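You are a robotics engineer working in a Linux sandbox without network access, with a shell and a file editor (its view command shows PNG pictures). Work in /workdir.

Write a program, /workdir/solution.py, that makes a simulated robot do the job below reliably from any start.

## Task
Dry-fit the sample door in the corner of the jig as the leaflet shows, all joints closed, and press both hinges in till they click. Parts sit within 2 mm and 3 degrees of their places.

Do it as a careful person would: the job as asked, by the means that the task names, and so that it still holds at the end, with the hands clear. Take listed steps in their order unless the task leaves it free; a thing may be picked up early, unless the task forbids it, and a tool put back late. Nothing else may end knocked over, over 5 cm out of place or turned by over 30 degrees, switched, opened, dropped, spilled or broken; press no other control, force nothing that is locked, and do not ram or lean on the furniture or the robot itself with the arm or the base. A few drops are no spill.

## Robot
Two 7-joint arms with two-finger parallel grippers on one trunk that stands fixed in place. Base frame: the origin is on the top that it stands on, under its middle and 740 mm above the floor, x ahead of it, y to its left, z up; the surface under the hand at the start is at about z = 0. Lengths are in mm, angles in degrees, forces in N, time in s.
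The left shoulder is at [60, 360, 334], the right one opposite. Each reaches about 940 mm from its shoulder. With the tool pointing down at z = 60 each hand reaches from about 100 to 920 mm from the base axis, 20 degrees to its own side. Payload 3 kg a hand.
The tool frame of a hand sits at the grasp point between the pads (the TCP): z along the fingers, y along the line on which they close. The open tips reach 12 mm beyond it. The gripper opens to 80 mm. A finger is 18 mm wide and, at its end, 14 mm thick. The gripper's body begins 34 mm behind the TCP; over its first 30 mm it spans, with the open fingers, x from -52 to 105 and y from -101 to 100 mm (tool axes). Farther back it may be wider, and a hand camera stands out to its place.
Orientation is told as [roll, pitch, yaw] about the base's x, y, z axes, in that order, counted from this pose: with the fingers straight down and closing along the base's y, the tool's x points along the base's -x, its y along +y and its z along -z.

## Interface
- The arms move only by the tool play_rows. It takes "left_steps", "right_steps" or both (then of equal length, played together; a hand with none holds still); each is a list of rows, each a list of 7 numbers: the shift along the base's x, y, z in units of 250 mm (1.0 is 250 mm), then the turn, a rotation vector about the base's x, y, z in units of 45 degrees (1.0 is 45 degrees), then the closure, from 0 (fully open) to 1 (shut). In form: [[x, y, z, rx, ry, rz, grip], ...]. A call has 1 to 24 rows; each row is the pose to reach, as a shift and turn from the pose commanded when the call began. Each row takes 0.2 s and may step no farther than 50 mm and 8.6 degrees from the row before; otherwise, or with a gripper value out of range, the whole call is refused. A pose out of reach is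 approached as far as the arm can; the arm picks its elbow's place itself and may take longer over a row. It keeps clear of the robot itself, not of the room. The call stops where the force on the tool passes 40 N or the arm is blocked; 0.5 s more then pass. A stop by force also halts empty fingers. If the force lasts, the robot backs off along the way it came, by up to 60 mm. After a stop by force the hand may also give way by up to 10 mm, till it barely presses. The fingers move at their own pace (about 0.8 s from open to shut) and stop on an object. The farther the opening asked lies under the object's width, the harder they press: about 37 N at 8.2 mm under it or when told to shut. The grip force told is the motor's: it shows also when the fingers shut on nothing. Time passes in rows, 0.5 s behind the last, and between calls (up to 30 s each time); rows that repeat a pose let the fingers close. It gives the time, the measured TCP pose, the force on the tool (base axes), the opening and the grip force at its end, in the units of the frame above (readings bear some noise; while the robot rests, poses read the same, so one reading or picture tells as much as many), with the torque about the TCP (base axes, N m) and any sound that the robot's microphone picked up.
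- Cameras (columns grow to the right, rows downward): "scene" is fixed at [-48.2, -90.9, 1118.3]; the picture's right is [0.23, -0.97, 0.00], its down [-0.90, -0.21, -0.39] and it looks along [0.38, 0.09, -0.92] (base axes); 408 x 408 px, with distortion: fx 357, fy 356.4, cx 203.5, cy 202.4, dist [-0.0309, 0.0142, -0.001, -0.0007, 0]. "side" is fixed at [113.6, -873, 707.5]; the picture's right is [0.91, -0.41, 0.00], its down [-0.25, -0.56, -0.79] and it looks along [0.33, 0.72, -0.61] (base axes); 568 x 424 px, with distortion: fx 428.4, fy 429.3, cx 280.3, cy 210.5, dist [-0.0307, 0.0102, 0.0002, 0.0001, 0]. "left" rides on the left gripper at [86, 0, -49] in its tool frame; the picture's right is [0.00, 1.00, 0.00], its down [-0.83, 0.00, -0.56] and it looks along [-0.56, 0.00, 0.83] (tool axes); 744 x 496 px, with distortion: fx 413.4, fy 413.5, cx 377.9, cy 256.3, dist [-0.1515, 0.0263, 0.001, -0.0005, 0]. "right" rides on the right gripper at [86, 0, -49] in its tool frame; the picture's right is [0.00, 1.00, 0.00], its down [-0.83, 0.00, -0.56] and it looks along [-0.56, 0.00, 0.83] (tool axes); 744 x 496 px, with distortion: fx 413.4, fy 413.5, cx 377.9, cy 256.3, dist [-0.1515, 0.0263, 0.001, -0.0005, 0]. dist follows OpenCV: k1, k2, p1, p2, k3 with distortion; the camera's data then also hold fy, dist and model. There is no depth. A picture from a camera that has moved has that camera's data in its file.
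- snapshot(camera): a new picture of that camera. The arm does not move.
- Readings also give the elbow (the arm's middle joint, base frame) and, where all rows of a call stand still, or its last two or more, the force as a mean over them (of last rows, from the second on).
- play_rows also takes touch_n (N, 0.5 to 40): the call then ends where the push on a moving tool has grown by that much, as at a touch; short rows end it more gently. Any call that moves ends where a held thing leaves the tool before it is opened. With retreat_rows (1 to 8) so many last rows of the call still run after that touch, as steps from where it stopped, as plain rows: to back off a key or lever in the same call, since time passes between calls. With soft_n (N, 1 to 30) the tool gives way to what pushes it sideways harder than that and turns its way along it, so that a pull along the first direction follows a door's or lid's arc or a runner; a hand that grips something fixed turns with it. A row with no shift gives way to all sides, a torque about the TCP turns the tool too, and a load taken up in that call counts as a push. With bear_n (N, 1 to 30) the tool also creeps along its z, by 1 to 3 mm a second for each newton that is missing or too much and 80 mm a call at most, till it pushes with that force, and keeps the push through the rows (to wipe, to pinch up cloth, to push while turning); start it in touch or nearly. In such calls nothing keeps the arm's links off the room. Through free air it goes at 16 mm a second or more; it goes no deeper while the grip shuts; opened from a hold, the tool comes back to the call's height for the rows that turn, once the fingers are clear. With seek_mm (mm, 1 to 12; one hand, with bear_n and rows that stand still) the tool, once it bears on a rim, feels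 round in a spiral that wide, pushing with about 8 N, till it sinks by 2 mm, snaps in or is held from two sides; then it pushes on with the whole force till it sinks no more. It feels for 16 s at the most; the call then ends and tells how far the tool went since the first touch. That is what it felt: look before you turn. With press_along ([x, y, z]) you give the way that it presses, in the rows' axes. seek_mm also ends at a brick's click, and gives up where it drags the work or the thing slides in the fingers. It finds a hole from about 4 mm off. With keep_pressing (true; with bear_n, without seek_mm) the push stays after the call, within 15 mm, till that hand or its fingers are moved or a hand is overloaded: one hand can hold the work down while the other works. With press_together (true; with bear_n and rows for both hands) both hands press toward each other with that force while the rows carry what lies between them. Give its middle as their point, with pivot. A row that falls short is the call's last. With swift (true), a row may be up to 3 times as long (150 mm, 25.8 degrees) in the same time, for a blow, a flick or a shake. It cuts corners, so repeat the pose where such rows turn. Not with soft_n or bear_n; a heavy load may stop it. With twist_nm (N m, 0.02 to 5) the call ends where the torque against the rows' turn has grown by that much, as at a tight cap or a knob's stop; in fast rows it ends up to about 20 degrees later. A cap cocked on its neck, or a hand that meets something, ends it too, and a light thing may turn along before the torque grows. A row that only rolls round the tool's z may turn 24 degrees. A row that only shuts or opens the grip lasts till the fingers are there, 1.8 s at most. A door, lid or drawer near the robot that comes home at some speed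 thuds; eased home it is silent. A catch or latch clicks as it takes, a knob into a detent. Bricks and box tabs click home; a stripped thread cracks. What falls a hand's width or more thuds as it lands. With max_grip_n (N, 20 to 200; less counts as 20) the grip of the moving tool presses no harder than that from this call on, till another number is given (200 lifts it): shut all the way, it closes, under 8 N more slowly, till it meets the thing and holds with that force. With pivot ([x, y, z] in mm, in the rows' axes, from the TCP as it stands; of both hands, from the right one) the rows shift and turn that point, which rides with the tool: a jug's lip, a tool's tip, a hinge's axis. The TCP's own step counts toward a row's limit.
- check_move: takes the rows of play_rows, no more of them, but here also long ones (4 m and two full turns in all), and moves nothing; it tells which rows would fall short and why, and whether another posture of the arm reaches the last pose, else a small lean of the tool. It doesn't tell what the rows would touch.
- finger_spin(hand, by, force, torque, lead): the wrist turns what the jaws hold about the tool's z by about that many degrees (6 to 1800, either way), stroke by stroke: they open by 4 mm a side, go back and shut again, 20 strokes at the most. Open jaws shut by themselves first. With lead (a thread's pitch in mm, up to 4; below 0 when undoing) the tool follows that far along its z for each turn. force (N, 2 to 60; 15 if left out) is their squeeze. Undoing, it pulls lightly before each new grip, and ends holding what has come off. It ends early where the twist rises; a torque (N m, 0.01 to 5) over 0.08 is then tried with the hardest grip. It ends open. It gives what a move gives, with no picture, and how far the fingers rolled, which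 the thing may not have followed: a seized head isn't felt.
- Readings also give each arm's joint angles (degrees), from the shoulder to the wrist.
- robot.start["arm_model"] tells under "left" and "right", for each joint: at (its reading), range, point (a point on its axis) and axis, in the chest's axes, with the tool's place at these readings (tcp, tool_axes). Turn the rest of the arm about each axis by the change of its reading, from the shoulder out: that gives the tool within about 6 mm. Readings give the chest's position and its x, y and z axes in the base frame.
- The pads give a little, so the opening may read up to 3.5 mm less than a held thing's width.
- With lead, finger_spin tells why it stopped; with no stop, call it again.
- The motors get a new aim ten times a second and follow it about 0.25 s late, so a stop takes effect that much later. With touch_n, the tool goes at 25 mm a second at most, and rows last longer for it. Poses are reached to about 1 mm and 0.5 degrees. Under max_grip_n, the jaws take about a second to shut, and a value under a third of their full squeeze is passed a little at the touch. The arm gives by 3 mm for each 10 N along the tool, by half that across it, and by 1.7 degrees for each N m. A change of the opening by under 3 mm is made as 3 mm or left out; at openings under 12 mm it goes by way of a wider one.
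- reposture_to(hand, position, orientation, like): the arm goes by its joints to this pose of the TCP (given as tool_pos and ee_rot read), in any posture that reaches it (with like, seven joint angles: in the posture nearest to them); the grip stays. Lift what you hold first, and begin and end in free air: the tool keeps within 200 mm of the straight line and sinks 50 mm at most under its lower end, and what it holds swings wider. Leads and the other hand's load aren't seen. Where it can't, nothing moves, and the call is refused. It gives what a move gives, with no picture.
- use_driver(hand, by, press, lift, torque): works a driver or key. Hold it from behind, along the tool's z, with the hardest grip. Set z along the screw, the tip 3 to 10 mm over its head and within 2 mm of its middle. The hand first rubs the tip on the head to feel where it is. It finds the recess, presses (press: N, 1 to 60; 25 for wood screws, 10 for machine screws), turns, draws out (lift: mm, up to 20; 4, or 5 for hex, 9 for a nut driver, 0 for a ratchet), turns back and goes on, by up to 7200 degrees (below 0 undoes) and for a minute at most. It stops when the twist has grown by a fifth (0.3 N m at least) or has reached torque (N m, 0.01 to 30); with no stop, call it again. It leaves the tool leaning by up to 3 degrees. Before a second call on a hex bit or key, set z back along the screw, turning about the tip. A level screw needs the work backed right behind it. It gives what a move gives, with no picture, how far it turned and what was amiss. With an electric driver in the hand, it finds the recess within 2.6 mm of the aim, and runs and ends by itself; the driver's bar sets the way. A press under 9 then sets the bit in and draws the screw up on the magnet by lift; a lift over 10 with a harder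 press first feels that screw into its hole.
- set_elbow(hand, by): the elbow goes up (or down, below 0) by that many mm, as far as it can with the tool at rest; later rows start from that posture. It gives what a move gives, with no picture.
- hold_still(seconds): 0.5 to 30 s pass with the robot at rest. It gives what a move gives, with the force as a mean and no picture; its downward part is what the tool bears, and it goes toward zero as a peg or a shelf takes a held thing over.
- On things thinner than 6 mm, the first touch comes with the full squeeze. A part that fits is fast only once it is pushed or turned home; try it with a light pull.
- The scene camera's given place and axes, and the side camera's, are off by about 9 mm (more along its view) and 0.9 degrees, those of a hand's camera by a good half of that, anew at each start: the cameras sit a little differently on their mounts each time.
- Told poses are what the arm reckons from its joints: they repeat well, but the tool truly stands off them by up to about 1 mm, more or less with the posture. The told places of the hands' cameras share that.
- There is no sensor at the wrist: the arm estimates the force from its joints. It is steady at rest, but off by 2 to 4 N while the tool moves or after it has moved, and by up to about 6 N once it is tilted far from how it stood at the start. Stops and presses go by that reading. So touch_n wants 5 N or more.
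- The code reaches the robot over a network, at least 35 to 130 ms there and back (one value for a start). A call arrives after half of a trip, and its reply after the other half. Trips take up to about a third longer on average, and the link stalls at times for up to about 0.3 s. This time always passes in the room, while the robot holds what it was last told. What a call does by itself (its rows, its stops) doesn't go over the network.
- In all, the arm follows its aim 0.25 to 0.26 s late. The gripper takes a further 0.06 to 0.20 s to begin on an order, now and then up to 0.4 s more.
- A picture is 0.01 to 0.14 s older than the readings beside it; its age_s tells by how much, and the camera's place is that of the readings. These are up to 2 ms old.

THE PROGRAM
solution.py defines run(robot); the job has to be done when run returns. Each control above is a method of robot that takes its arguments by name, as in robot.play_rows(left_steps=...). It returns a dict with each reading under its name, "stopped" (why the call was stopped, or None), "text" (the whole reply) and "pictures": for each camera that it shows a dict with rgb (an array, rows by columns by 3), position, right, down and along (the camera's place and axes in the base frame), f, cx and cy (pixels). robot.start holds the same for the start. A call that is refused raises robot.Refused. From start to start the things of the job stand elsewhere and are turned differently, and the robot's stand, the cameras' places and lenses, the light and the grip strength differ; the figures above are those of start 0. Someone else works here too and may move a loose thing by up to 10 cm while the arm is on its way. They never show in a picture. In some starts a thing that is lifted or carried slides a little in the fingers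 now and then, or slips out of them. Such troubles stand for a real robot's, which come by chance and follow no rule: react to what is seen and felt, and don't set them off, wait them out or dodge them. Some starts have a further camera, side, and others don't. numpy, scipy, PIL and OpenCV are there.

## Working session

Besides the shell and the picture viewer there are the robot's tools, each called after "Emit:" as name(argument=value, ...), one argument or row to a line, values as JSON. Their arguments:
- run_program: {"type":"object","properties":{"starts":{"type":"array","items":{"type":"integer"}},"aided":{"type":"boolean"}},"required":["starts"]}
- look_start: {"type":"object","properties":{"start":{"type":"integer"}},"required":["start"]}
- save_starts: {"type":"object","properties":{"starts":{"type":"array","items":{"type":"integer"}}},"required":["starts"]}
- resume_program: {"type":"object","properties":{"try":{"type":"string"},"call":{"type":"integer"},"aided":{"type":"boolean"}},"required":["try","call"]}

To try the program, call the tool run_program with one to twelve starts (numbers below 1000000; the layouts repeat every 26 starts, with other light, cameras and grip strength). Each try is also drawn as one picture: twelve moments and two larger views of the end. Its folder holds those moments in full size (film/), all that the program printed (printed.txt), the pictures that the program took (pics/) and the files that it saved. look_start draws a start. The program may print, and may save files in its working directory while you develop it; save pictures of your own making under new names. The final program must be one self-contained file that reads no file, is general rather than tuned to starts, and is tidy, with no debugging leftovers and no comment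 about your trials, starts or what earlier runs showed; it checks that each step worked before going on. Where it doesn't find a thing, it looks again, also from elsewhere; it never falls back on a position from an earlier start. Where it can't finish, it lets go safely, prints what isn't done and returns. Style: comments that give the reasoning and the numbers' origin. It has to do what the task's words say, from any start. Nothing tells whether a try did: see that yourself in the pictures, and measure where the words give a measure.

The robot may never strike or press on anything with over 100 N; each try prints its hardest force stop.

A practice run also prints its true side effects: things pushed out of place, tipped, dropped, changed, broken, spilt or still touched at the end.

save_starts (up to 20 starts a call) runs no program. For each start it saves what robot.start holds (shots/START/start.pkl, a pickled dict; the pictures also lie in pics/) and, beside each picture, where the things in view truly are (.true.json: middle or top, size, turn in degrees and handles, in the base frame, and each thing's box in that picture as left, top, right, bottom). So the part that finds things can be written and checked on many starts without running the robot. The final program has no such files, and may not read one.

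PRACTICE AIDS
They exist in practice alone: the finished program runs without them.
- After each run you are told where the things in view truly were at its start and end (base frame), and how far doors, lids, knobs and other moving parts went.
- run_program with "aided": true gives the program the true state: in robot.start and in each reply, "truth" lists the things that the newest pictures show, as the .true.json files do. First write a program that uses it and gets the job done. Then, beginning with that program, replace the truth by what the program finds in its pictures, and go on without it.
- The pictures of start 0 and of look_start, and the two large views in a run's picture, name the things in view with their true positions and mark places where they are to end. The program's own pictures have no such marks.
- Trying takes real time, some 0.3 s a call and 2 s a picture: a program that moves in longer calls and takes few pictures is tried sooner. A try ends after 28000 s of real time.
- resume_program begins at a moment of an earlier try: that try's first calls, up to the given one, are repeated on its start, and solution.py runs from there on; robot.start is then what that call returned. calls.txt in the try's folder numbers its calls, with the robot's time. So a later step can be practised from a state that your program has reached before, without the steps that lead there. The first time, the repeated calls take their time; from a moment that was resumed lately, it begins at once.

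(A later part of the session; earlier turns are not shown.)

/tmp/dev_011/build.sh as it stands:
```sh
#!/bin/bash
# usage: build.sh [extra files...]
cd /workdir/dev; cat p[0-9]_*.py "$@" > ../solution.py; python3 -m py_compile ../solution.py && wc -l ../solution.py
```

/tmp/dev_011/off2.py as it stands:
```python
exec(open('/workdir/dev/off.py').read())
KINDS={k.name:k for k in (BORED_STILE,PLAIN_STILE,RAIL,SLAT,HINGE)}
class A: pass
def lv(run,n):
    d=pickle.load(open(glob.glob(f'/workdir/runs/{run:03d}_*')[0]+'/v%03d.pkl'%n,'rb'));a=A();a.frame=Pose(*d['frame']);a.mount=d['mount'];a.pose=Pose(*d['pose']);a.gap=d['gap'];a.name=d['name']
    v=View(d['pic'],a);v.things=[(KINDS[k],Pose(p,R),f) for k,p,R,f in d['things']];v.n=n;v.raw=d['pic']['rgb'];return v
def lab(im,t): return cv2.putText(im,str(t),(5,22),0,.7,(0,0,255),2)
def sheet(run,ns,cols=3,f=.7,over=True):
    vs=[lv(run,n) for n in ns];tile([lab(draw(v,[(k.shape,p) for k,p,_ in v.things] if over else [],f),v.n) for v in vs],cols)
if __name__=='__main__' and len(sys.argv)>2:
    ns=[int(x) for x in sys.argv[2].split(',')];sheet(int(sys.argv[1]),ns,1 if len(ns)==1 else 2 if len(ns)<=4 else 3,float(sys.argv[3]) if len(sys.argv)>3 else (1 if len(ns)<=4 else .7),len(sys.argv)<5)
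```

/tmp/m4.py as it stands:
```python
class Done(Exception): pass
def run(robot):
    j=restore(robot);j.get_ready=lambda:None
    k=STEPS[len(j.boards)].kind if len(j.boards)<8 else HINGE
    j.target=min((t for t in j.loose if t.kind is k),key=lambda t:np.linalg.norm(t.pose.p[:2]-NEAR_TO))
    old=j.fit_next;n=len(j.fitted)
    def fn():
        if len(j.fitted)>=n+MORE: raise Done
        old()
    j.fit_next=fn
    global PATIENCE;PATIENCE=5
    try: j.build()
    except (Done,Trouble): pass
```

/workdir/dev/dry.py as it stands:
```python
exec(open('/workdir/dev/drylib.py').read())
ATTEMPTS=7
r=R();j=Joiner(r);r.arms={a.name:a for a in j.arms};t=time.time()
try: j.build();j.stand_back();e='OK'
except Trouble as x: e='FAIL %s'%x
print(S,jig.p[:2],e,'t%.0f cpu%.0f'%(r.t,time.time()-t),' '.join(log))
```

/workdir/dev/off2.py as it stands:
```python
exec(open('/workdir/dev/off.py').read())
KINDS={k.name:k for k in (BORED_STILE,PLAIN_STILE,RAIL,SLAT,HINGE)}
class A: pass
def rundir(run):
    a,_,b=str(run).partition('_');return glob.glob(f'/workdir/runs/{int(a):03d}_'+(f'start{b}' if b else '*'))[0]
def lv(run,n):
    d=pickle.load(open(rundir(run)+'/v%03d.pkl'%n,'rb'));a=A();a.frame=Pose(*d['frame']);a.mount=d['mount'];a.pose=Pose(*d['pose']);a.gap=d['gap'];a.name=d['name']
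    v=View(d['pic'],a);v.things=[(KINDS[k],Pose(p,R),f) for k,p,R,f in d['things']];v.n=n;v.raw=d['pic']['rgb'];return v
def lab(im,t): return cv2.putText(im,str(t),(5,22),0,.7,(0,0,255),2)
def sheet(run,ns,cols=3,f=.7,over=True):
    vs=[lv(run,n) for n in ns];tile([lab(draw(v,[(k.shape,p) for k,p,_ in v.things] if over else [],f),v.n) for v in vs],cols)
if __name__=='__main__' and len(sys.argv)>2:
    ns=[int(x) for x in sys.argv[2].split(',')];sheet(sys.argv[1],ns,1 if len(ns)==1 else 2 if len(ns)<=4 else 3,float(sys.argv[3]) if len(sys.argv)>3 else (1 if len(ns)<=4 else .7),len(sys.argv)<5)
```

```bash
cd /workdir && cat dev/p0_head.py dev/p1_motion.py
```

```text
import itertools
import math

import cv2
import numpy as np
from scipy.ndimage import map_coordinates
from scipy.optimize import least_squares
from scipy.spatial.transform import Rotation


class Trouble(Exception):
    """A step did not go as planned; whoever catches it looks again or gives up."""


class OutOfReach(Trouble):
    """No arm has a posture for what was asked; nothing has moved."""


# ---------------------------------------------------------------------------------------------
# Rotations
# ---------------------------------------------------------------------------------------------

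def turn(axis, degrees):
    """Rotation matrix (or a stack of them) about x, y or z (0, 1, 2)."""
    cos, sin = np.cos(np.radians(degrees)), np.sin(np.radians(degrees))
    i, j = (axis + 1) % 3, (axis + 2) % 3
    out = np.zeros(np.shape(degrees) + (3, 3))
    out[..., axis, axis] = 1
    out[..., i, i] = out[..., j, j] = cos
    out[..., j, i], out[..., i, j] = sin, -sin
    return out


def apply(rot, vec):
    return np.einsum("...ij,...j->...i", rot, vec)


def vec(*values):
    return np.array(values, float)


def wrap(degrees, period=360.0):
    return (degrees + period / 2) % period - period / 2


UP = vec(0, 0, 1)
TOOL_DOWN = np.diag([-1.0, 1.0, -1.0])      # the tool's axes at roll = pitch = yaw = 0


def tool_axes(yaw, pitch=0.0, roll=0.0):
    """The fingers close across the heading `yaw` and the camera looks along it. A positive
    pitch leans the wrist forward along the heading."""
    return turn(2, yaw) @ turn(1, pitch) @ turn(0, roll) @ TOOL_DOWN


def tool_angles(axes):
    """Roll, pitch and yaw of a tool's axes."""
    return Rotation.from_matrix(axes @ TOOL_DOWN).as_euler("xyz", degrees=True)


class Pose:
    """A rigid placement: origin `p` and axes `R` (columns) in a parent frame."""

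    def __init__(self, p, R):
        self.p, self.R = np.array(p, float), np.array(R, float)

    @staticmethod
    def flat(x, y, z, yaw):
        return Pose((x, y, z), turn(2, yaw))

    def __call__(self, points):
        return np.asarray(points, float) @ self.R.T + self.p

    def __mul__(self, other):
        return Pose(self(other.p), self.R @ other.R)

    def inverse(self):
        return Pose(-self.R.T @ self.p, self.R.T)

    def shifted(self, by):
        return Pose(self.p + by, self.R)

    @property
    def yaw(self):
        return math.degrees(math.atan2(self.R[1, 0], self.R[0, 0]))


def above(pose, height):
    return pose.shifted(UP * height)


# ---------------------------------------------------------------------------------------------
# Arms
# ---------------------------------------------------------------------------------------------

# Link vectors with all joints at zero (arm straight up), worked out from robot.start["arm_model"]:
# shoulder to elbow, elbow to wrist, wrist to TCP. The joints turn about z, y, z, y, z, y, z.
UPPER_ARM, FOREARM, HAND = vec(82.5, 0, 316), vec(-82.5, 0, 384), vec(-88, 0, 207)
TIP = 12.0                                  # the finger tips lie this far beyond the TCP
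FINGER_WIDTH, FINGER_THICK = 18.0, 14.0
FULL_GAP = 80.0
FINGER_TIPS = vec(*[(0, y, TIP) for y in range(-54, 55, 27)])      # at any opening

# Balls that cover an arm: (link, x, y, z, radius). Links 0 to 3 count from the shoulder, 4 from
# the elbow, 5 from the wrist, 7 from the TCP. The hand's come from the robot's description.
BALLS = np.array([
    (0, 0, 0, -270, 80), (0, -70, 0, -270, 80), (0, 0, 0, -180, 60), (0, 0, 0, -110, 60),
    (1, 0, 62, 0, 72), (1, 0, -62, 0, 72), (1, 0, 0, 0, 60), (2, 0, 0, 90, 60),
    (2, 0, 0, 160, 58), (2, 0, 0, 230, 58), (3, 82, 55, 316, 58), (3, 82, -55, 316, 58),
    (4, -82, 0, 100, 58), (4, -82, 0, 170, 56), (5, 0, 70, -130, 35), (5, 0, -70, -130, 35),
    (5, 0, 70, -70, 40), (5, 0, -70, -70, 40), (5, 0, 60, 0, 52), (5, 0, -60, 0, 52),
    (7, 0, 0, -235, 48), (7, 0, 0, -185, 48), (7, 0, 0, -130, 50), (7, 0, 70, -66, 33),
    (7, 0, -70, -66, 33), (7, 0, 25, -66, 33), (7, 0, -25, -66, 33), (7, 86, 0, -52, 24),
    (7, 55, 0, -85, 18), (7, -32, 0, -60, 24), (7, -48, -48, -135, 30), (7, 0, 95, -115, 12),
    (7, 0, 46, -14, 12), (7, 0, -46, -14, 12)], float)
BALL_LINK, BALL_AT, BALL_RADIUS = BALLS[:, 0].astype(int), BALLS[:, 1:4], BALLS[:, 4]
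FINGER_BALLS = 2                            # the last two: they are meant to come near things
OWN_MARGIN = 34.0                           # the robot refuses a posture with less between the balls
# The camera post stands on the base's origin, with a thicker foot.
POST = np.array([(10, 0, 60, 75)] + [(0, 0, z, 40) for z in range(150, 900, 60)], float)

# The outer parts lie only some 30 mm from the table's edges; this is 100 mm in (jig's frame).
WELL_INSIDE = vec(-140, -240), vec(400, 700)


def with_tips(load):
    return FINGER_TIPS if load is None else np.vstack([load, FINGER_TIPS])


class Room:
    """What the arms have to keep off. The robot avoids only itself."""

    def __init__(self):
        self.solids = {}                    # name: convex body as (outward normals, offsets)

    def set_box(self, name, pose, low, high, cuts=()):
        """A box in the frame `pose`, less the half spaces `cuts` (normal, point on the plane)."""
        faces = [(-axis, low) for axis in np.eye(3)] + [(axis, high) for axis in np.eye(3)]
        faces += list(cuts)
        normals = np.array([pose.R @ n / np.linalg.norm(n) for n, _ in faces])
        self.solids[name] = normals, (normals * pose([at for _, at in faces])).sum(1)

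    def distance(self, points, passing):
        """The solid named "target" is what the hand goes for or holds: it counts only for an empty
        hand in `passing`."""
        out = np.full(points.shape[:-1], 500.0)
        for name, (normals, offsets) in self.solids.items():
            if passing or name != "target":
                out = np.minimum(out, (points @ normals.T - offsets).max(-1))
        return out


class Arm:
    """One arm. Long moves go through planned joint postures, since many parts lie so near a
    shoulder that only a folded wrist reaches them; short ones are straight rows. Poses count in
    `frame`, which is the base's until the arm has seen the jig and the jig's from then on."""

    def __init__(self, robot, name, room):
        self.robot, self.name, self.room = robot, name, room
        self.side = 1 if name == "left" else -1
        self.shoulder = vec(60, 360 * self.side, 334)
        self.signs = vec(-self.side, 1, -self.side, 1, -self.side, 1, -self.side)
        self.low, self.high = np.array(robot.start["arm_model"][name]["range"], float).T
        self.other = None
        self.shunned = np.zeros((0, 7))     # postures that the robot has refused to go to
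        self.frame = Pose.flat(0, 0, 0, 0)
        self.mount = np.zeros(6)            # the hand camera's error of seat, see View
        self.clicked = False
        self.read(robot.start)
        self.aim = self.pose
        self.parked = self.joints           # where this arm waits while the other one moves
        self.closure = float(np.clip(1 - self.gap / FULL_GAP, 0, 1))

    def read(self, reply):
        roll, pitch, yaw = reply[self.name + "_ee_rot"]
        self.pose = self.frame.inverse() * Pose(reply[self.name + "_tool_pos"], tool_axes(yaw, pitch, roll))
        self.joints = np.array(reply[self.name + "_joint angles"], float)
        self.force = np.array(reply[self.name + "_ft_force"], float) @ self.frame.R
        self.gap = reply[self.name + "_finger_gap"]
        self.clicked |= any(sound in str(reply.get("heard")) for sound in ("snap", "click"))
        self.reply = reply

    def shift_frame(self, to):
        self.frame, self.aim = self.frame * to, to.inverse() * self.aim
        self.read(self.reply)

    # -- kinematics ---------------------------------------------------------------------------

    def frames(self, joints):
        """Axes and origins of the links 0 to 7 for a stack of postures."""
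        angles = joints * self.signs
        axes = [np.broadcast_to(np.eye(3), joints.shape[:-1] + (3, 3))]
        for j in range(7):
            axes.append(axes[-1] @ turn(1 if j % 2 else 2, angles[..., j]))
        shoulder = self.shoulder + 0 * joints[..., :3]
        elbow = shoulder + axes[3] @ UPPER_ARM
        wrist = elbow + axes[4] @ FOREARM
        origins = [shoulder] * 4 + [elbow, wrist, wrist, wrist + axes[6] @ HAND]
        return np.stack(axes, -3), np.stack(origins, -2)

    def tool_at(self, joints):
        axes, origins = self.frames(joints)
        return Pose(origins[7], axes[7])

    def balls(self, joints):
        axes, origins = self.frames(joints)
        return origins[..., BALL_LINK, :] + apply(axes[..., BALL_LINK, :, :], BALL_AT)

    def obstacles(self):
        """Balls (x, y, z, radius) round the post and the other arm, from which the robot wants more room."""
        return np.vstack([POST, np.c_[self.other.balls(self.other.parked), BALL_RADIUS + 25]])

    def agility(self, joints):
        """The tool's speed (m or rad) in its slowest direction, for a radian of the joints. The robot
        finds no way to a posture with less than about 0.1."""
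        axes, origins = self.frames(joints)
        spins = np.stack([axes[:, j + 1, :, 1 if j % 2 else 2] for j in range(7)], 1)
        shifts = np.cross(spins, origins[:, 7:] - origins[:, 1:]) / 1000
        return np.linalg.svd(np.dstack([shifts, spins]), compute_uv=False)[:, -1]

    def postures(self, pose):
        """All postures that give a pose, NaN where there is none. The last joint is stepped
        through its range; it fixes the wrist point, and the rest follows in closed form, with
        two choices at the wrist and two at the shoulder. A row keeps its meaning between poses."""
        pose = self.frame * pose
        q7 = np.arange(self.low[6] + 4, self.high[6] - 3, 4.0) * self.signs[6]
        axes6 = pose.R @ turn(2, -q7)
        reach = pose.p - axes6 @ HAND - self.shoulder
        upper, fore = np.linalg.norm(UPPER_ARM), np.linalg.norm(FOREARM)
        kink = math.asin(UPPER_ARM[0] / upper) - math.asin(FOREARM[0] / fore)
        found = []
        with np.errstate(invalid="ignore", divide="ignore"):
            q4 = np.degrees(kink + np.arccos(((reach ** 2).sum(1) - upper ** 2 - fore ** 2)
                                             / (2 * upper * fore)))
            in4 = turn(1, -q4) @ UPPER_ARM + FOREARM
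            in6 = apply(axes6.transpose(0, 2, 1), reach)
            spread = np.arccos(in4[:, 2] / np.hypot(in6[:, 0], in6[:, 2]))
            for wrist in (1, -1):
                q6 = wrap(np.degrees(np.arctan2(-in6[:, 0], in6[:, 2]) + wrist * spread) - 90) + 90
                in5 = apply(turn(1, q6), in6)
                q5 = np.degrees(np.arctan2(-in5[:, 1] / in4[:, 0], in5[:, 0] / in4[:, 0]))
                m = axes6 @ turn(1, -q6) @ turn(2, -q5) @ turn(1, -q4)
                for s in (1, -1):
                    first = np.c_[np.arctan2(s * m[:, 1, 2], s * m[:, 0, 2]),
                                  s * np.arccos(m[:, 2, 2]),
                                  np.arctan2(s * m[:, 2, 1], -s * m[:, 2, 0])]
                    found.append(np.c_[np.degrees(first), q4, q5, q6, q7] * self.signs)
        return np.vstack(found)

    def clearances(self, joints, passing=False):
        """Distance to spare from the robot's own parts, and from the table and the room's solids."""
        balls = self.balls(joints)
        near, far, moving = BALL_LINK <= 2, BALL_LINK >= 5, BALL_LINK >= 2
        own = np.linalg.norm(balls[:, near, None] - balls[:, None, far], axis=-1)
        own = (own - BALL_RADIUS[near, None] - BALL_RADIUS[far]).min((1, 2))
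        fixed = self.obstacles()
        rest = np.linalg.norm(balls[:, moving, None] - fixed[:, :3], axis=-1)
        rest = (rest - BALL_RADIUS[moving, None] - fixed[:, 3]).min((1, 2))
        room = self.room.distance(balls[:, moving], passing) - BALL_RADIUS[moving]
        table = (balls[:, moving, 2] - BALL_RADIUS[moving])[:, :-FINGER_BALLS]
        return np.minimum(own, rest + 10) - OWN_MARGIN, np.minimum(room.min(1), table.min(1))

    def strain(self, joints):
        """How awkward postures are: near a joint's end, a collision or a dead point; inf if impossible."""
        margin = np.minimum(joints - self.low, self.high - joints).min(1)
        out = np.full(len(joints), np.inf)
        ok = margin > 2.5
        if ok.any():
            own, room = self.clearances(joints[ok])
            cost = (np.maximum(0, 1 - margin[ok] / 16) ** 2 * 12 + np.maximum(0, 5 - margin[ok]) * 3
                    + np.maximum(0, 1 - own / 25) ** 2 * 12
                    + np.maximum(0, 1 - room / 25) ** 2 * 10
                    + np.maximum(0, 1 - self.agility(joints[ok]) / 0.15) ** 2 * 15
                    + (np.abs(joints[ok, None] - self.shunned).max(2) < 15).sum(1) * 8)
            out[ok] = np.where((own > -5) & (room > 3), cost, np.inf)
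        return out

    def choices(self, poses):
        """Postures for the first of some nearby poses from which rows reach the others too,
        as (costs, postures), best first."""
        stack = np.stack([self.postures(pose) for pose in poses])
        swing = np.abs(stack - stack[0]).max((0, 2))
        inside = ((stack > self.low) & (stack < self.high)).all((0, 2)) & (swing < 70)
        if not inside.any():
            return np.zeros(0), np.zeros((0, 7))
        stack, swing = stack[:, inside], swing[inside]
        first = stack[0]
        cost = np.max([self.strain(joints) for joints in stack], 0)
        # An upright elbow and an unfolded wrist leave rows the most freedom.
        cost += (first[:, 2] / 70) ** 2 + (first[:, 4] / 110) ** 2 + (swing / 50) ** 2
        cost += np.abs(first - self.joints).max(1) / 200
        order = np.argsort(cost)[:np.isfinite(cost).sum()]
        return cost[order], first[order]

    def cost(self, poses):
        costs, _ = self.choices(poses)
        return costs[0] if len(costs) else np.inf

    # -- long moves ---------------------------------------------------------------------------

    def leg_costs(self, starts, ends, floor, load, steps=14):
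        """Costs of straight joint moves. Finger tips and `load` (points in tool axes, or None) stay
        above `floor`. A load is best kept low and well inside the table's edges, in case it slips."""
        share = np.linspace(0, 1, steps)[None, :, None]
        joints = (starts[:, None] * (1 - share) + ends[:, None] * share).reshape(-1, 7)
        own, room = self.clearances(joints, load is None)
        axes, origins = self.frames(joints)
        points = origins[:, 7, None] + with_tips(load) @ axes[:, 7].transpose(0, 2, 1)
        height, risk = points[..., 2].min(1), np.zeros(len(joints))
        room = np.minimum(room, self.room.distance(points, load is None).min(1))
        if load is not None:
            # The arm's own foot gets 18 mm extra, for a rail's tenons and for the path's own play.
            foot = np.c_[self.balls(self.joints), BALL_RADIUS + 18][BALL_LINK == 0]
            fixed = np.vstack([self.obstacles(), foot])
            apart = np.linalg.norm(points[:, :, None] - fixed[:, :3], axis=-1) - fixed[:, 3]
            room = np.minimum(room, apart.min((1, 2)))
            place = self.frame.inverse()(origins[:, 7])[:, :2]
            risk = height / 60 + np.abs(place - np.clip(place, *WELL_INSIDE)).sum(1) / 20
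        own, room, height, risk = (v.reshape(len(starts), steps) for v in (own, room, height, risk))
        risk += np.maximum(0, 1 - own / 20) ** 2 * 8 + np.maximum(0, 1 - room / 30) ** 2 * 12
        # The balls are generous, so a move may begin inside one; it must not get any deeper.
        free = ((own.min(1) >= np.minimum(0, own[:, [0, -1]].min(1)) - 2)
                & (room.min(1) >= np.minimum(2, room[:, 0])) & (height.min(1) >= floor))
        return np.where(free, np.abs(ends - starts).max(1) / 100 + risk.mean(1), np.inf)

    def route(self, goal, floor, load, tries):
        """Postures to pass on the way to `goal`: none, or up to two drawn at random."""
        start = self.joints
        direct = self.leg_costs(start[None], goal[None], floor, load, 40)[0]
        rng = np.random.default_rng(tries)
        if tries == 0 and np.isfinite(direct) and load is None:
            return [goal]
        best, way = (direct if tries == 0 else np.inf), [goal]
        for scatter in (8, 20, 40):
            share = rng.uniform(0, 1, (160, 1))
            vias = start + share * (goal - start) + rng.normal(0, scatter, (160, 7))
            vias = np.clip(vias, self.low + 5, self.high - 5)
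            out = self.leg_costs(np.tile(start, (160, 1)), vias, floor, load) + self.strain(vias)
            back = self.leg_costs(vias, np.tile(goal, (160, 1)), floor, load) + self.strain(vias)
            options = [((out[i] + back[i]) * 0.7, [vias[i]]) for i in range(160)]
            if not np.isfinite(out + back).any():
                pairs = list(itertools.product(np.argsort(out)[:12], np.argsort(back)[:12]))
                middle = self.leg_costs(*(vias[list(k)] for k in zip(*pairs)), floor, load)
                options = [(out[i] + m + back[j], [vias[i], vias[j]])
                           for (i, j), m in zip(pairs, middle)]
            for cost, stops in sorted(options, key=lambda option: option[0])[:5]:
                chain = np.array([start, *stops, goal])
                if cost < best and np.isfinite(self.leg_costs(chain[:-1], chain[1:], floor, load, 40)).all():
                    best, way = cost, stops + [goal]
            if np.isfinite(best):
                return way
        return None

    def easiest_chain(self, layers):
        """One posture from each of a series of `choices`, with small steps between them, as
        (cost, postures). The ends count in full, those passed on the way by a fifth."""
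        if not all(len(costs) for costs, _ in layers):
            return np.inf, None
        total, trail = layers[0][0], []
        for (_, before), (costs, postures) in zip(layers, layers[1:]):
            through = total[:, None] + (np.abs(before[:, None] - postures).max(2) / 40) ** 3
            trail.append(through.argmin(0))
            total = through.min(0) + costs * (1 if len(trail) == len(layers) - 1 else 0.2)
        picks = [total.argmin()]
        for back in trail[::-1]:
            picks.append(back[picks[-1]])
        return total.min(), np.array([postures[k] for (_, postures), k in zip(layers, picks[::-1])])

    def glide(self, start, end, first, last, floor, load):
        """Postures that take a load from one pose to another just above `floor`, and what that costs
        beyond the best of `first` and `last`, the choices at the two ends. The way is straight, or
        bows toward the table's middle, upward or round the leaflet. The hand turns either way round,
        mostly in mid-course."""
        best = np.inf, None
        if not (len(first[0]) and len(last[0])):
            return best
        angles, change = tool_angles(start.R), wrap(tool_angles(end.R) - tool_angles(start.R))
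        spins = [change] + [change - UP * 360 * np.sign(change[2])] * int(abs(change[2]) > 90)
        ways = np.sign([sum(WELL_INSIDE)[0] - start.p[0] - end.p[0], start.p[1] - end.p[1], 1])
        bows = vec((0, 0, 0), (130, 0, 0), (65, 0, 110), (260, 0, 0), (150, 460, 0)) * ways
        for bow, spin in itertools.product(bows, spins):
            count = math.ceil(max(np.linalg.norm([end.p - start.p, bow]) / 75, np.abs(spin).max() / 20))
            layers = [first]
            for share in np.arange(1, count) / count:
                pose = Pose(start.p + (end.p - start.p) * share + 2 * bow * share * (1 - share),
                            tool_axes(*(angles + spin * share ** 2 * (3 - 2 * share))[::-1]))
                layers.append(self.choices([above(pose, max(0, floor + 14 - pose(load)[:, 2].min()))]))
                if not len(layers[-1][0]):
                    break
            cost, chain = self.easiest_chain(layers + [last])
            cost -= first[0][0] + last[0][0]
            if cost < best[0]:
                # Between two postures the load sags a little.
                cost += self.leg_costs(chain[:-1], chain[1:], floor - 4, load).mean()
                best = min(best, (cost, chain), key=lambda pair: pair[0])
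            if best[0] < 5:
                break
        return best

    def follow(self, way, floor, load):
        """Go through some postures; False if the robot refuses. The path is sent in short pieces,
        so that the robot has no room to choose a way of its own. One that it refuses is left out
        if the way to the next is free."""
        stops, refused = [self.joints], False
        for stop in way:
            stops += list(np.linspace(stops[-1], stop, 2 + int(np.abs(stop - stops[-1]).max() / 50))[1:])
        for stop in stops[1:]:
            if refused and np.isinf(self.leg_costs(self.joints[None], stop[None], floor, load, 40)[0]):
                break
            try:
                self.reposture(stop)
                refused = False
            except self.robot.Refused:
                self.shunned, refused = np.vstack([self.shunned, stop]), True
        return not refused

    def travel(self, poses, floor=45.0, load=None, like=None):
        """Go to the first of `poses`, in a posture that suits the others too, or else in `like`."""
        for tries in range(5):
            goals = self.choices(poses)[1] if like is None or tries > 1 else [like]
            if not len(goals):
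                break
            lowest = min(floor, *(pose(with_tips(load))[:, 2].min() - 3 for pose in (self.pose, poses[0])))
            way = self.route(goals[0], lowest, load, tries)
            if way and self.follow(way, lowest, load):
                return
            if not way and tries:
                self.shunned = np.vstack([self.shunned, goals[0]])
        raise Trouble(f"the {self.name} arm finds no way to {poses[0].p.round()}")

    def reposture(self, joints):
        pose = self.tool_at(joints)
        reply = self.robot.reposture_to(hand=self.name, position=pose.p.tolist(),
                                        orientation=tool_angles(pose.R).tolist(), like=joints.tolist())
        self.read(reply)
        self.aim = self.pose if reply["stopped"] else self.frame.inverse() * pose
        if reply["stopped"]:
            raise Trouble(f"the {self.name} arm was stopped: {reply['stopped']}")

    # -- short moves --------------------------------------------------------------------------

    def play(self, rows, **options):
        rows = [(np.reshape(row, (2, 3)) @ self.frame.R.T).ravel().tolist() + [self.closure] for row in rows]
        try:
            self.read(self.robot.play_rows(**{self.name + "_steps": rows}, **options))
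        except self.robot.Refused as refusal:
            return f"refused: {refusal}"
        return self.reply["stopped"]

    def move(self, goal, step=20.0, settle=0, **options):
        """A straight move, `step` mm a row, then `settle` rows at rest. Returns why it was
        stopped, or None."""
        while True:
            shift = goal.p - self.aim.p
            twist = Rotation.from_matrix(goal.R @ self.aim.R.T).as_rotvec(degrees=True)
            total = max(1, math.ceil(max(np.linalg.norm(shift) / step, np.linalg.norm(twist) / 6)))
            count = min(total, 24 - settle)
            rows = [np.r_[shift / 250, twist / 45] * k / total for k in range(1, count + 1)]
            stopped = self.play(rows + [rows[-1]] * (settle if count == total else 0), **options)
            share = count / total
            if stopped:                     # the commanded pose is then as far on as the tool got
                share = (self.pose.p - self.aim.p) @ shift / max(shift @ shift, 1e-6)
            part = Rotation.from_rotvec(twist * np.clip(share, 0, 1), degrees=True).as_matrix()
            self.aim = Pose(self.aim.p + shift * share, part @ self.aim.R)
            if not stopped and "short" in self.reply["text"]:
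                stopped = "out of reach"
            if stopped and "row's line" not in stopped:
                self.aim = self.pose
            if stopped or count == total:
                return stopped

    def go(self, goal, step=20.0, **options):
        """A straight move through what should be free air."""
        stopped = self.move(goal, step, **options)
        if stopped:
            raise Trouble(f"the {self.name} hand was stopped near {self.pose.p.round()}: {stopped}")

    def set_gap(self, gap, **options):
        self.closure = float(np.clip(1 - gap / FULL_GAP, 0, 1))
        if self.play([np.zeros(6)] * 2, **options):
            self.aim = self.pose
```

```bash
cd /workdir && cut -c1-150 runs/034_start141/log.txt | head -32; cat dev/mkres.py; grep -n snapshot runs/034_start141/calls.txt | sed -n '76,92p' | cut -c1-100; wc -l runs/034_start141/calls.txt; head -3 runs/034_start141/calls.txt | cut -c1-200; cat /tmp/dry*.txt | cut -c1-200
```

```text
  best measure [1] [-43.4 657.2  17.5] y83.1 t107.5 moved [ 1.1 10.3  0. ] s0.81 w0.76 k0.23
t743 hinge [-43.4 657.2  17.5] y83.1 t107.5
t747 REVIEW (0.1 0.6 -0.0) (-0.0 0.4 -0.1) (0.0 0.0 0.0) (0.0 0.0 0.0) (0.0 0.0 0.0) (0.0 0.0 0.0) (0.0 0.6 -0.1) (0.4 0.0 -0.2)
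t749 hinge [-43.  657.2  17.5] y83.2 t107.5
 > stage
  gap0 r t762 aim [-51.1 629.5  17. ] d [-0.  -0.5 -0.6] F [0.8 3.  0.6] gap 11.8 J [7, 30, -6, 132, -39, 28, -45]  
  move r t764 aim [-50.9 629.6 108.7] d [0. 0. 0.] F [-1.   2.4 -0.3] gap 0.0 J [5, 16, -2, 135, -33, 38, -53] stopped in row 8 (right hand): the held
   TEXT stopped in row 8 (right hand): the held thing left the tool; the commanded pose is now the measured one | right joints allow a turn about the 
  TROUBLE the right hand was stopped near [-51. 630. 109.]: stopped in row 8 (right hand): the held thing left the tool; the commanded pose is now the
  best measure [5] [-38.9 664.9 109.3] y85.7 t107.4 moved [4.5 7.5 0. ] s0.27 w0.19 k0.34
  fit measure [5] [-40.9 663.6 113.3] y87.3 t111.7 moved [-2.  -1.4  4. ] s0.20 w0.06 k1.11 
 > search
t824 hinge [ 23.7 663.5  18.9] y-83.4 t90.0
t829 REVIEW (-0.3 0.7 0.1) (0.0 0.7 0.1) (0.0 0.0 0.0) (0.0 0.0 0.0) (0.0 0.0 0.0) (0.0 0.0 0.0) (-0.0 0.9 -0.0) (-0.2 0.7 0.0)
t833 hinge [ 23.7 663.5  18.9] y-83.5 t90.0
 > stage
  best measure [14] [ 24.2 663.5  18.9] y-83.4 t90.0 moved [0.5 0.  0. ] s0.63 w0.15 k0.20
  fit measure [14] [ 24.5 663.2  18.5] y-83.8 t88.9 moved [ 0.3 -0.3 -0.4] s0.48 w0.10 k1.04 
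  TROUBLE the hinge is not where it was
t844 hinge [ 23.7 663.4  18.9] y-83.4 t90.0
t849 REVIEW (-0.0 0.4 0.0) (-0.0 0.2 -0.0) (0.0 0.0 0.0) (0.0 0.0 0.0) (0.0 0.0 0.0) (0.0 0.0 0.0) (0.0 0.5 -0.0) (0.4 0.0 -0.1)
  best measure [17] [ 24.4 664.   18.9] y-83.5 t90.0 moved [0.7 0.6 0. ] s0.70 w0.20 k0.23
t851 hinge [ 24.4 664.   18.9] y-83.5 t90.0
 > stage
  best measure [18] [ 24.1 663.6  18.9] y-83.4 t90.0 moved [-0.3 -0.4  0. ] s0.68 w0.25 k0.21
  fit measure [18] [ 24.3 663.6  19.4] y-83.4 t89.4 moved [0.2 0.  0.5] s0.50 w0.20 k1.19 
  TROUBLE the hinge is not where it was
  best measure [19] [ 24.5 664.   18.9] y-83.5 t90.0 moved [ 0.1 -0.   0. ] s0.70 w0.20 k0.24
  fit measure [19] [ 25.3 664.1  19.6] y-83.4 t86.6 moved [0.8 0.1 0.7] s0.71 w0.45 k1.58 
 > search
t886 hinge [ 23.9 663.7  18.9] y-83.4 t90.0
t889 REVIEW (-0.1 0.5 0.1) (-0.0 0.8 0.2) (0.0 0.0 0.0) (0.0 0.0 0.0) (0.0 0.0 0.0) (0.0 0.0 0.0) (0.0 0.7 0.1) (0.1 0.8 0.1)
import sys,pickle,glob,numpy as np
a,_,b=sys.argv[1].partition('_');n=int(sys.argv[2])
d0=glob.glob(f'/workdir/runs/{int(a):03d}_'+(f'start{b}' if b else '*'))[0]
arms={}
for f in sorted(glob.glob(d0+'/v*.pkl')):
    if int(f[-7:-4])>n: break
    d=pickle.load(open(f,'rb'));arms[d['name']]=(d['frame'][0].tolist(),d['frame'][1].tolist(),d['mount'].tolist())
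am=pickle.load(open(glob.glob('/workdir/shots/0/start.pkl')[0],'rb'))['arm_model']
am={k:{'range':np.array(am[k]['range']).tolist()} for k in ('left','right')}
print('STATE=',dict(arms=arms,busy=d['name'],am=am,things=[(k,p.tolist(),R.tolist(),f) for k,p,R,f in d['things']]))
print('''
def restore(robot):
    robot.start=dict(robot.start);robot.start.setdefault('arm_model',STATE['am'])
    if 'left_ee_rot' not in robot.start: robot.start.update(robot.hold_still(seconds=0.5))
    j=Joiner(robot);K={k.name:k for k in NEEDED}
    for a in list(j.arms):
        if a.name in STATE['arms']:
            p,R,m=STATE['arms'][a.name];a.shift_frame(Pose(p,R));a.mount[:]=m
            if a.name==STATE['busy']: j.busy=a
            if a.reply[a.name+'_gripper_force']>10: a.closure=1.0
    for k,p,R,f in STATE['things']:
        t=Thing(K[k],Pose(p,R));t.groove_known|=f;(j.fitted if f else j.loose).append(t)
    j.mark_room(j.arms[0].frame,Pose.flat(-44,157,0,90),240);j.mark_hinges()
    return j
''')
480:480 722.1 s snapshot
491:491 736.5 s snapshot
493:493 737.8 s snapshot
497:497 743.4 s snapshot
499:499 746.6 s snapshot
501:501 748.9 s snapshot
505:505 756.4 s snapshot
515:515 770.9 s snapshot
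518:518 776.3 s snapshot
521:521 784.9 s snapshot
526:526 798.3 s snapshot
528:528 804.9 s snapshot
532:532 817.7 s snapshot
534:534 824.4 s snapshot
537:537 828.9 s snapshot
540:540 833.2 s snapshot
543:543 840.3 s snapshot
624 runs/034_start141/calls.txt
1 1.2 s play_rows
2 2.5 s play_rows
3 5.1 s reposture_to
0 [500. 110.] OK t801 cpu64 clo:l2 clo:l1 clo:l1 clo:l1 clo:l3 clo:l2 clo:r8 clo:r1 clo:r3 clo:r2 clo:r2 clo:r1 mov:r2 g1 sli:r3 mov:l2 g4 sli:l1 mov:r1 g1 pus:r0 mov:r6 g4 pus:r0 mov:l7 g2 pus:l0 mov
1 [500. 160.] OK t821 cpu70 clo:l1 clo:l4 clo:l1 clo:l1 clo:l4 clo:l1 clo:r4 clo:r1 clo:r3 clo:r2 clo:r2 clo:r1 mov:r5 g2 sli:r3 mov:l2 g1 sli:r1 mov:r6 g3 pus:r0 mov:l5 g2 pus:l1 mov:l7 g3 pus:l0 mov
2 [500. 160.] OK t803 cpu60 clo:l1 clo:l4 clo:l1 clo:l1 clo:l4 clo:l1 clo:r4 clo:r1 clo:r3 clo:r2 clo:r2 clo:r1 mov:r1 g1 sli:r1 mov:l3 g2 sli:r1 mov:r1 g1 pus:r0 mov:r6 g4 pus:r0 mov:l3 g2 pus:l0 mov
0 [500. 110.] OK t725 cpu13 lay:r2 sli:r3 lay:l2 sli:l1 lay:r1 pus:r0 lay:r4 pus:r0 lay:r6 pus:r0 lay:r10 pus:r1 lay:l9 sli:l1 lay:l5 sli:l1 sta:r4 sta:r2 pre:r1 sta:r9 sta:r3 pre:r0
1 [500. 110.] OK t741 cpu11 lay:r3 sli:r4 lay:l1 sli:l1 lay:r4 pus:r0 lay:l1 pus:l1 lay:l2 pus:l0 lay:l7 pus:l0 lay:l6 sli:l1 lay:l6 sli:l1 sta:r1 sta:r2 pre:l3 sta:r3 sta:l3 pre:r3
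10 [500. 210.] OK t734 cpu12 lay:l2 sli:l1 lay:l5 sli:r1 lay:l1 pus:l0 lay:l1 pus:l0 lay:l2 pus:l1 lay:l6 pus:r1 lay:l11 sli:l1 lay:l7 sli:r1 sta:r5 sta:r3 pre:l1 sta:r9 sta:l2 pre:l1
   !! jump left [328.8 107.6 102.6] go
   !! jump left [292.3   92.6  104.21] go
11 [500. 260.] OK t776 cpu12 cal:l11 lay:l6 sli:l1 lay:l7 sli:r1 lay:r1 pus:l0 lay:l1 pus:l1 lay:l1 pus:r0 lay:l4 pus:r0 lay:l6 sli:l1 lay:l12 sli:r1 sta:r6 sta:l4 pre:l1 sta:r2 sta:l2 pre:l1
12 [500. 160.] OK t768 cpu10 lay:r1 sli:r1 lay:l1 sli:l3 lay:r5 pus:r1 lay:l1 pus:l0 lay:l1 pus:l0 lay:l8 pus:l1 lay:l6 sli:l1 lay:l5 sli:l1 sta:r1 sta:l2 pre:l1 sta:r11 sta:l2 pre:r2
   !! jump left [292.3  72.6 102.6] go
13 [500. 210.] OK t728 cpu10 lay:l6 sli:l2 lay:l4 sli:r1 lay:r3 pus:r1 lay:l1 pus:l0 lay:l1 pus:l1 lay:l1 pus:r1 lay:l6 sli:l1 lay:l4 sli:r1 sta:r1 sta:r3 pre:l1 sta:r6 sta:l2 pre:l1
   !! jump right [ 582.4 -165.   400. ] ['get_ready', 'build', '<module>'] [ 15.   8.   5. 123.  -1.  50.  21.] [-52.  -2.  72. 109.   2.  71.  19.]
   !! jump left [328.8 107.6 102.6] ['go', 'let_go', 'lg2'] [ 42.  14.   1. 160.  -2.   6. -45.] [-27.   1.  70. 162.  -3.  18. -45.]
14 [500. 260.] OK t749 cpu13 cal:l11 lay:l6 sli:l1 lay:l5 sli:r1 lay:r6 pus:r1 lay:l1 pus:l1 lay:l1 pus:r0 lay:r6 pus:r1 lay:l19 sli:l1 lay:l6 sli:r1 sta:r5 sta:r4 pre:l2 sta:r7 sta:l2 pre:l1
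15 [450. 210.] OK t765 cpu14 cal:l12 lay:r2 sli:r2 lay:l6 sli:r1 lay:r4 pus:r0 lay:l1 pus:r0 lay:l1 pus:r0 lay:l8 pus:r2 lay:l10 sli:l1 lay:l8 sli:r7 sta:r4 sta:r4 pre:l3 sta:r2 sta:l2 pre:l1
   !! jump left [328.8 107.6 102.6] go
16 [500. 260.] OK t769 cpu12 cal:l11 lay:l6 sli:l1 lay:l5 sli:r1 lay:r2 pus:l0 lay:l1 pus:l1 lay:l1 pus:r0 lay:l4 pus:r0 lay:l6 sli:l1 lay:l6 sli:r1 sta:r1 sta:l4 pre:l1 sta:r7 sta:l2 pre:l1
   !! jump left [328.8 107.6 102.6] go
   !! jump left [292.3   92.6  104.21] go
17 [500. 260.] OK t742 cpu10 cal:l11 lay:l6 sli:l2 lay:l5 sli:r1 lay:r4 pus:l0 lay:l1 pus:l1 lay:l1 pus:r0 lay:l5 pus:r0 lay:l5 sli:l1 lay:l6 sli:r1 sta:r1 sta:l2 pre:l1 sta:r13 sta:l2 pre:l1
18 [450. 160.] OK t751 cpu12 lay:r1 sli:r1 lay:l4 sli:r1 lay:r1 pus:r0 lay:l1 pus:l0 lay:l2 pus:l0 lay:l17 pus:l3 lay:l6 sli:l0 lay:l14 sli:l12 sta:r1 sta:l2 pre:l1 sta:r10 sta:l2 pre:r3
19 [500. 160.] OK t789 cpu9 lay:r1 sli:r1 lay:l1 sli:l3 lay:r1 pus:r0 lay:l1 pus:l0 lay:r6 pus:r0 lay:r11 pus:r0 lay:l10 sli:l1 lay:l3 sli:l1 sta:r5 sta:l2 pre:l1 sta:r8 sta:l2 pre:r2
2 [500. 160.] OK t759 cpu11 lay:r1 sli:r1 lay:l1 sli:l3 lay:r1 pus:r1 lay:r4 pus:r0 lay:l1 pus:l0 lay:l3 pus:l0 lay:l6 sli:l1 lay:r1 sli:r1 sta:r4 sta:l2 pre:l1 sta:r12 sta:l2 pre:r2
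20 [450. 260.] OK t798 cpu13 cal:l14 lay:l6 sli:l1 lay:l7 sli:r1 lay:l2 pus:r0 lay:l1 pus:r0 lay:l4 pus:r0 lay:l9 pus:r1 lay:l6 sli:l1 lay:l14 sli:r2 sta:r1 sta:l4 pre:l5 sta:r16 sta:l2 pre:l3
   !! jump left [328.8 107.6 102.6] go
21 [500. 260.] OK t698 cpu10 cal:l11 lay:l7 sli:l1 lay:l5 sli:r1 lay:r5 pus:l0 lay:l1 pus:l1 lay:l1 pus:r0 lay:l11 pus:r0 lay:l6 sli:l1 lay:l11 sli:r1 sta:r2 sta:l3 pre:l1 pre:r1
   !! jump left [328.8 107.6 102.6] go
   !! jump left [292.3   92.6  104.21] go
22 [500. 260.] OK t776 cpu15 cal:l11 lay:l12 sli:l3 lay:l5 sli:r1 lay:r4 pus:l0 lay:l1 pus:l1 lay:l1 pus:r0 lay:l6 pus:r0 lay:l6 sli:l1 lay:l6 sli:r1 sta:r1 sta:l4 pre:l1 sta:r4 sta:l2 pre:l1
23 [500. 660.] OK t799 cpu18 calibrate:NONE cal:l10 calibrate:NONE calibrate:NONE calibrate:NONE calibrate:NONE calibrate:NONE <the right camera could not be calibrated> calibrate:NONE calibrate:NONE 
24 [500. 160.] OK t768 cpu10 lay:r2 sli:r2 lay:l1 sli:l3 lay:r1 pus:r0 lay:r4 pus:r0 lay:l1 pus:l0 lay:r8 pus:r1 lay:l6 sli:l1 lay:r1 sli:r1 sta:r3 sta:r2 pre:l2 sta:r7 sta:l2 pre:r2
   !! jump right [ 615.2 -274.1  400. ] get_ready
   !! jump left [328.8 107.6 102.6] go
25 [500. 260.] OK t766 cpu13 cal:l11 lay:l6 sli:l1 lay:l5 sli:r1 lay:r2 pus:l0 lay:l1 pus:l1 lay:l1 pus:r0 lay:l13 pus:r0 lay:l5 sli:l1 lay:l6 sli:r1 sta:r1 sta:l4 pre:l1 sta:r9 sta:l2 pre:l1
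   !! jump right [ 565.8 -115.   400. ] get_ready
3 [500. 310.] OK t789 cpu17 cal:l20 lay:l13 sli:l3 lay:l6 sli:r1 lay:l2 pus:r0 lay:l1 pus:r0 lay:r5 pus:r0 lay:l6 pus:r0 lay:l6 sli:l1 lay:l8 sli:r1 sta:r1 sta:l2 pre:l5 sta:r5 sta:l1 pre:l3
   !! jump left [328.8 107.6 102.6] go
4 [500. 260.] OK t752 cpu10 cal:l11 lay:l6 sli:l1 lay:l5 sli:r1 lay:r1 pus:l0 lay:l1 pus:l1 lay:l1 pus:r0 lay:l13 pus:r0 lay:l10 sli:l1 lay:l6 sli:r1 sta:r5 sta:l4 pre:l1 sta:r2 sta:l2 pre:l1
5 [500. 160.] OK t768 cpu11 lay:r2 sli:r3 lay:l1 sli:l3 lay:r1 pus:r0 lay:r4 pus:r0 lay:l1 pus:l0 lay:l5 pus:l0 lay:l6 sli:l1 lay:l5 sli:l1 sta:r1 sta:l2 pre:l1 sta:r10 sta:l2 pre:r2
   !! jump left [328.8 107.6 102.6] go
   !! jump left [292.3   92.6  104.21] go
6 [500. 260.] OK t768 cpu12 cal:l11 lay:l5 sli:l1 lay:l5 sli:r1 lay:r1 pus:l0 lay:l1 pus:l1 lay:l1 pus:r1 lay:l4 pus:r0 lay:l6 sli:l1 lay:l9 sli:r1 sta:r1 sta:l4 pre:l1 sta:r3 sta:l2 pre:l1
   !! jump left [328.8 107.6 102.6] go
   !! jump left [292.3   92.6  104.21] go
7 [500. 260.] OK t746 cpu12 cal:l11 lay:l6 sli:l1 lay:l5 sli:r1 lay:l2 pus:l0 lay:l1 pus:l1 lay:l1 pus:r0 lay:l10 pus:r0 lay:l5 sli:l1 lay:l6 sli:r1 sta:r1 sta:l2 pre:l1 sta:r3 sta:l2 pre:l1
   !! jump right [ 578.6 -147.9  400. ] ['get_ready', 'build', '<module>'] [ 17.   6.   5. 121.  -1.  52.  23.] [-67.  -4.  88. 109.   4.  72.  19.]
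   !! jump left [328.8 107.6 102.6] ['go', 'let_go', 'lg2'] [ 42.  14.   1. 160.  -2.   6. -45.] [-27.   1.  70. 162.  -3.  18. -45.]
8 [500. 260.] OK t774 cpu17 cal:l11 lay:l6 sli:l1 lay:l5 sli:r1 lay:r1 pus:r1 lay:l1 pus:l1 lay:l1 pus:r0 lay:r24 pus:r1 lay:l6 sli:l1 lay:l6 sli:r1 sta:r4 sta:r4 pre:l2 sta:r20 sta:l2 pre:l1
9 [450. 260.] OK t786 cpu14 cal:l14 lay:l7 sli:l1 lay:l6 sli:r1 lay:l1 pus:r1 lay:l1 pus:r1 lay:r6 pus:r0 lay:l7 pus:r1 lay:l6 sli:l1 lay:l13 sli:r2 sta:r1 sta:l4 pre:l5 sta:r4 sta:l2 pre:l3
```

```bash
cd /workdir && rm -f /tmp/dry{13,14,15,16,17,18,19,20,21,22,23,24,25,10,11,12,9,8,7,6,5}.txt; python3 dev/mkres.py 34_141 12 > /tmp/state.py; echo 'NEAR_TO=(24,663);MORE=1' >> /tmp/state.py; dev/build.sh dbg.py /tmp/state.py /tmp/m4.py; (for n in $(seq 13 25); do OMP_NUM_THREADS=1 python3 dev/dry.py $n > /tmp/dry$n.txt 2>&1; done) > /dev/null 2>&1 &
```

```text
2095 ../solution.py
```

Emit:
resume_program(
  try="034_start141",
  call=537,
)

```text
start 141: the program ran to its end; ended at 964 s after 94 calls; force stops 0; side effects: cl clip was pushed out of place; cl clip was pushed out of place; picture: runs/036_start141/film.png
truly, at the start (base frame, mm): bored stile middle [308.0, 369.0, 10.0], turned 4.0 degrees; door rail middle [264.0, 542.0, 10.0], turned -6.0 degrees; door rail middle [592.0, 432.0, 10.0], turned -15.0 degrees; plain stile middle [276.0, 453.0, 10.0], turned 1.0 degrees; beaded slat middle [212.0, -232.0, 15.0], turned -98.0 degrees; beaded slat middle [281.0, -244.0, 15.0], turned -99.0 degrees; beaded slat middle [350.0, -253.0, 15.0], turned -98.0 degrees; beaded slat middle [419.0, -266.0, 15.0], turned -99.0 degrees; cup hinge middle [514.0, -395.0, 9.0], turned -97.0 degrees; cup hinge middle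 [632.0, -223.0, 9.0], turned -40.0 degrees; leaflet middle [654.0, 103.0, 133.0], turned -90.0 degrees; toe kick clip middle [495.0, -471.0, 14.0], turned -96.0 degrees; palm sander switch middle [898.0, -318.0, 223.0], turned to -0.0 degrees (shut 0.0, open 50.0); leg mount middle [387.0, -472.0, 28.0], turned 0.0 degrees; slat rest middle [316.0, -248.0, 6.0], turned -99.0 degrees; battery pack middle [930.0, -280.0, 297.0], turned -130.0 degrees
truly, at the end (base frame, mm): bored stile middle [472.0, 107.0, 22.0], turned -90.0 degrees; door rail middle [372.0, -17.0, 22.0], turned -180.0 degrees; door rail middle [372.0, 231.0, 22.0], turned 0.0 degrees; plain stile middle [272.0, 107.0, 22.0], turned 90.0 degrees; beaded slat middle [313.0, 106.0, 21.0], turned 90.0 degrees; beaded slat middle [353.0, 108.0, 21.0], turned -90.0 degrees; beaded slat middle [393.0, 107.0, 21.0], turned -90.0 degrees; beaded slat middle [433.0, 106.0, 21.0], turned -90.0 degrees; cup hinge middle [479.0, 197.0, 61.0], turned -90.0 degrees; cup hinge middle [632.0, -223.0, 9.0], turned -40.0 degrees; leaflet middle [654.0, 103.0, 133.0], turned -90.0 degrees; slat rest middle [316.0, -248.0, 6.0], turned -99.0 degrees
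truly, parts that move: palm sander switch turns from 0 (shut) to 50 (open) degrees: -0 at the start, -0 to -0 on the way, -0 at the end; moisture meter power button slides from 0 (shut) to 3 (open) mm: -0 at the start, -0 to -0 on the way, -0 at the end; sander pad turns from 0 (shut) to 360 (open) degrees: -0 at the start, -0 to -0 on the way, -0 at the end; line laser switch turns from 0 (shut) to 50 (open) degrees: -0 at the start, -0 to -0 on the way, -0 at the end
```

```bash
cd /workdir && cut -c1-150 runs/036_start141/log.txt | head -24; python3 dev/off2.py 36_141 1,2,3,4 1; ls runs/036_start141/film | head -20; cat runs/034_start141/*.txt | grep -i "side eff" | head -3; ls runs/034_start141 | head
```

```text
  best measure [1] [ 12.3 662.4  18.9] y-92.2 t90.0 moved [-11.5  -1.    0. ] s0.07 w0.05 k0.68
  fit measure [1] [ 11.1 659.6  18.8] y-85.5 t91.0 moved [-1.1 -2.8 -0.1] s0.08 w0.03 k6.71 
 > search
t852 hinge [-13.8 678.3  18.9] y149.4 t90.0
t856 REVIEW (0.1 0.5 0.1) (-0.0 0.4 0.0) (0.0 0.0 0.0) (0.0 0.0 0.0) (0.0 0.0 0.0) (0.0 0.0 0.0) (0.0 0.5 0.0) (0.3 0.4 -0.1)
t858 hinge [-13.8 678.3  18.9] y149.5 t90.0
 > stage
  gap0 r t874 aim [-36.4 640.1  16.4] d [-0.1 -0.2 -0.1] F [0.8 2.3 0.4] gap 17.5 J [13, 30, -12, 131, -21, 32, -38]  
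  best measure [7] [128.7 205.1  43.5] y179.5 t90.0 moved [ 0.2 -1.4  0. ] s0.65 w0.48 k0.20
t896 hinge [128.7 205.1  43.5] y179.5 t90.0
 > stand_up
  gap0 r t909 aim [128.  147.   42.6] d [ 0.2 -0.1  0. ] F [-1.5  2.4  1.5] gap 17.5 J [57, 54, 8, 81, -25, 91, -15]  
t930 hinge [109.7 280.   42.5] y179.6 t0.0
 > press_in
  gap0 r t938 aim [109.8 268.6 101.2] d [-0.1 -0.1  0.1] F [0.9 1.1 1.2] gap 18.2 J [25, 15, 20, 141, -12, 25, -34]  
  best line_up [11] [22.7 62.8 58.6] y90.4 t0.7 moved [-0.6  0.1 -0.2] s0.86 w0.56 k0.52
  fit line_up [11] [22.3 62.1 31. ] y90.1 t0.0 moved [-0.4 -0.8  0. ] s0.95 w0.90 k0.24 
  lineup [ 0.9 -0.8  0.4] [11.9 62.1 90.1] y-0.0 t179.3
  inserted [-0.3 -0.6  3. ] r t952 aim [11.5 61.5 92.6] d [ 0.1 -0.   0.5] F [1.5 1.  0.7] gap 17.9 J [60, 45, -9, 89, 8, 47, 48]  
  move r t955 aim [11.5 61.5 84.6] d [-0.4 -0.2  6.4] F [ 2.4  5.5 12.1] gap 17.9 J [60, 45, -9, 89, 8, 47, 48]  
  move r t956 aim [11.5 61.5 82.6] d [-0.6 -0.2  8.3] F [ 3.1  6.8 16. ] gap 17.9 J [60, 45, -9, 89, 8, 47, 48]  
  HEARD snap t957 [ 3.7  7.6 18.1]
  move r t957 aim [11.5 61.5 80.6] d [-0.5  0.3  9.3] F [ 3.7  7.6 18.1] gap 17.9 J [60, 45, -9, 89, 9, 46, 47]  
t964 REVIEW (-0.4 0.7 0.1) (0.0 0.6 0.1) (0.0 0.0 0.0) (0.0 0.0 0.0) (0.0 0.0 0.0) (0.0 0.0 0.0) (-0.0 0.9 -0.0) (-0.2 0.7 0.0)
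00_738s.png
01_738s.png
02_782s.png
03_782s.png
04_826s.png
05_826s.png
06_871s.png
07_871s.png
08_918s.png
09_918s.png
10_964s.png
11_964s.png
calls.txt
film
film.png
log.txt
pics
printed.txt
solution.py
v001.pkl
v002.pkl
v003.pkl
```

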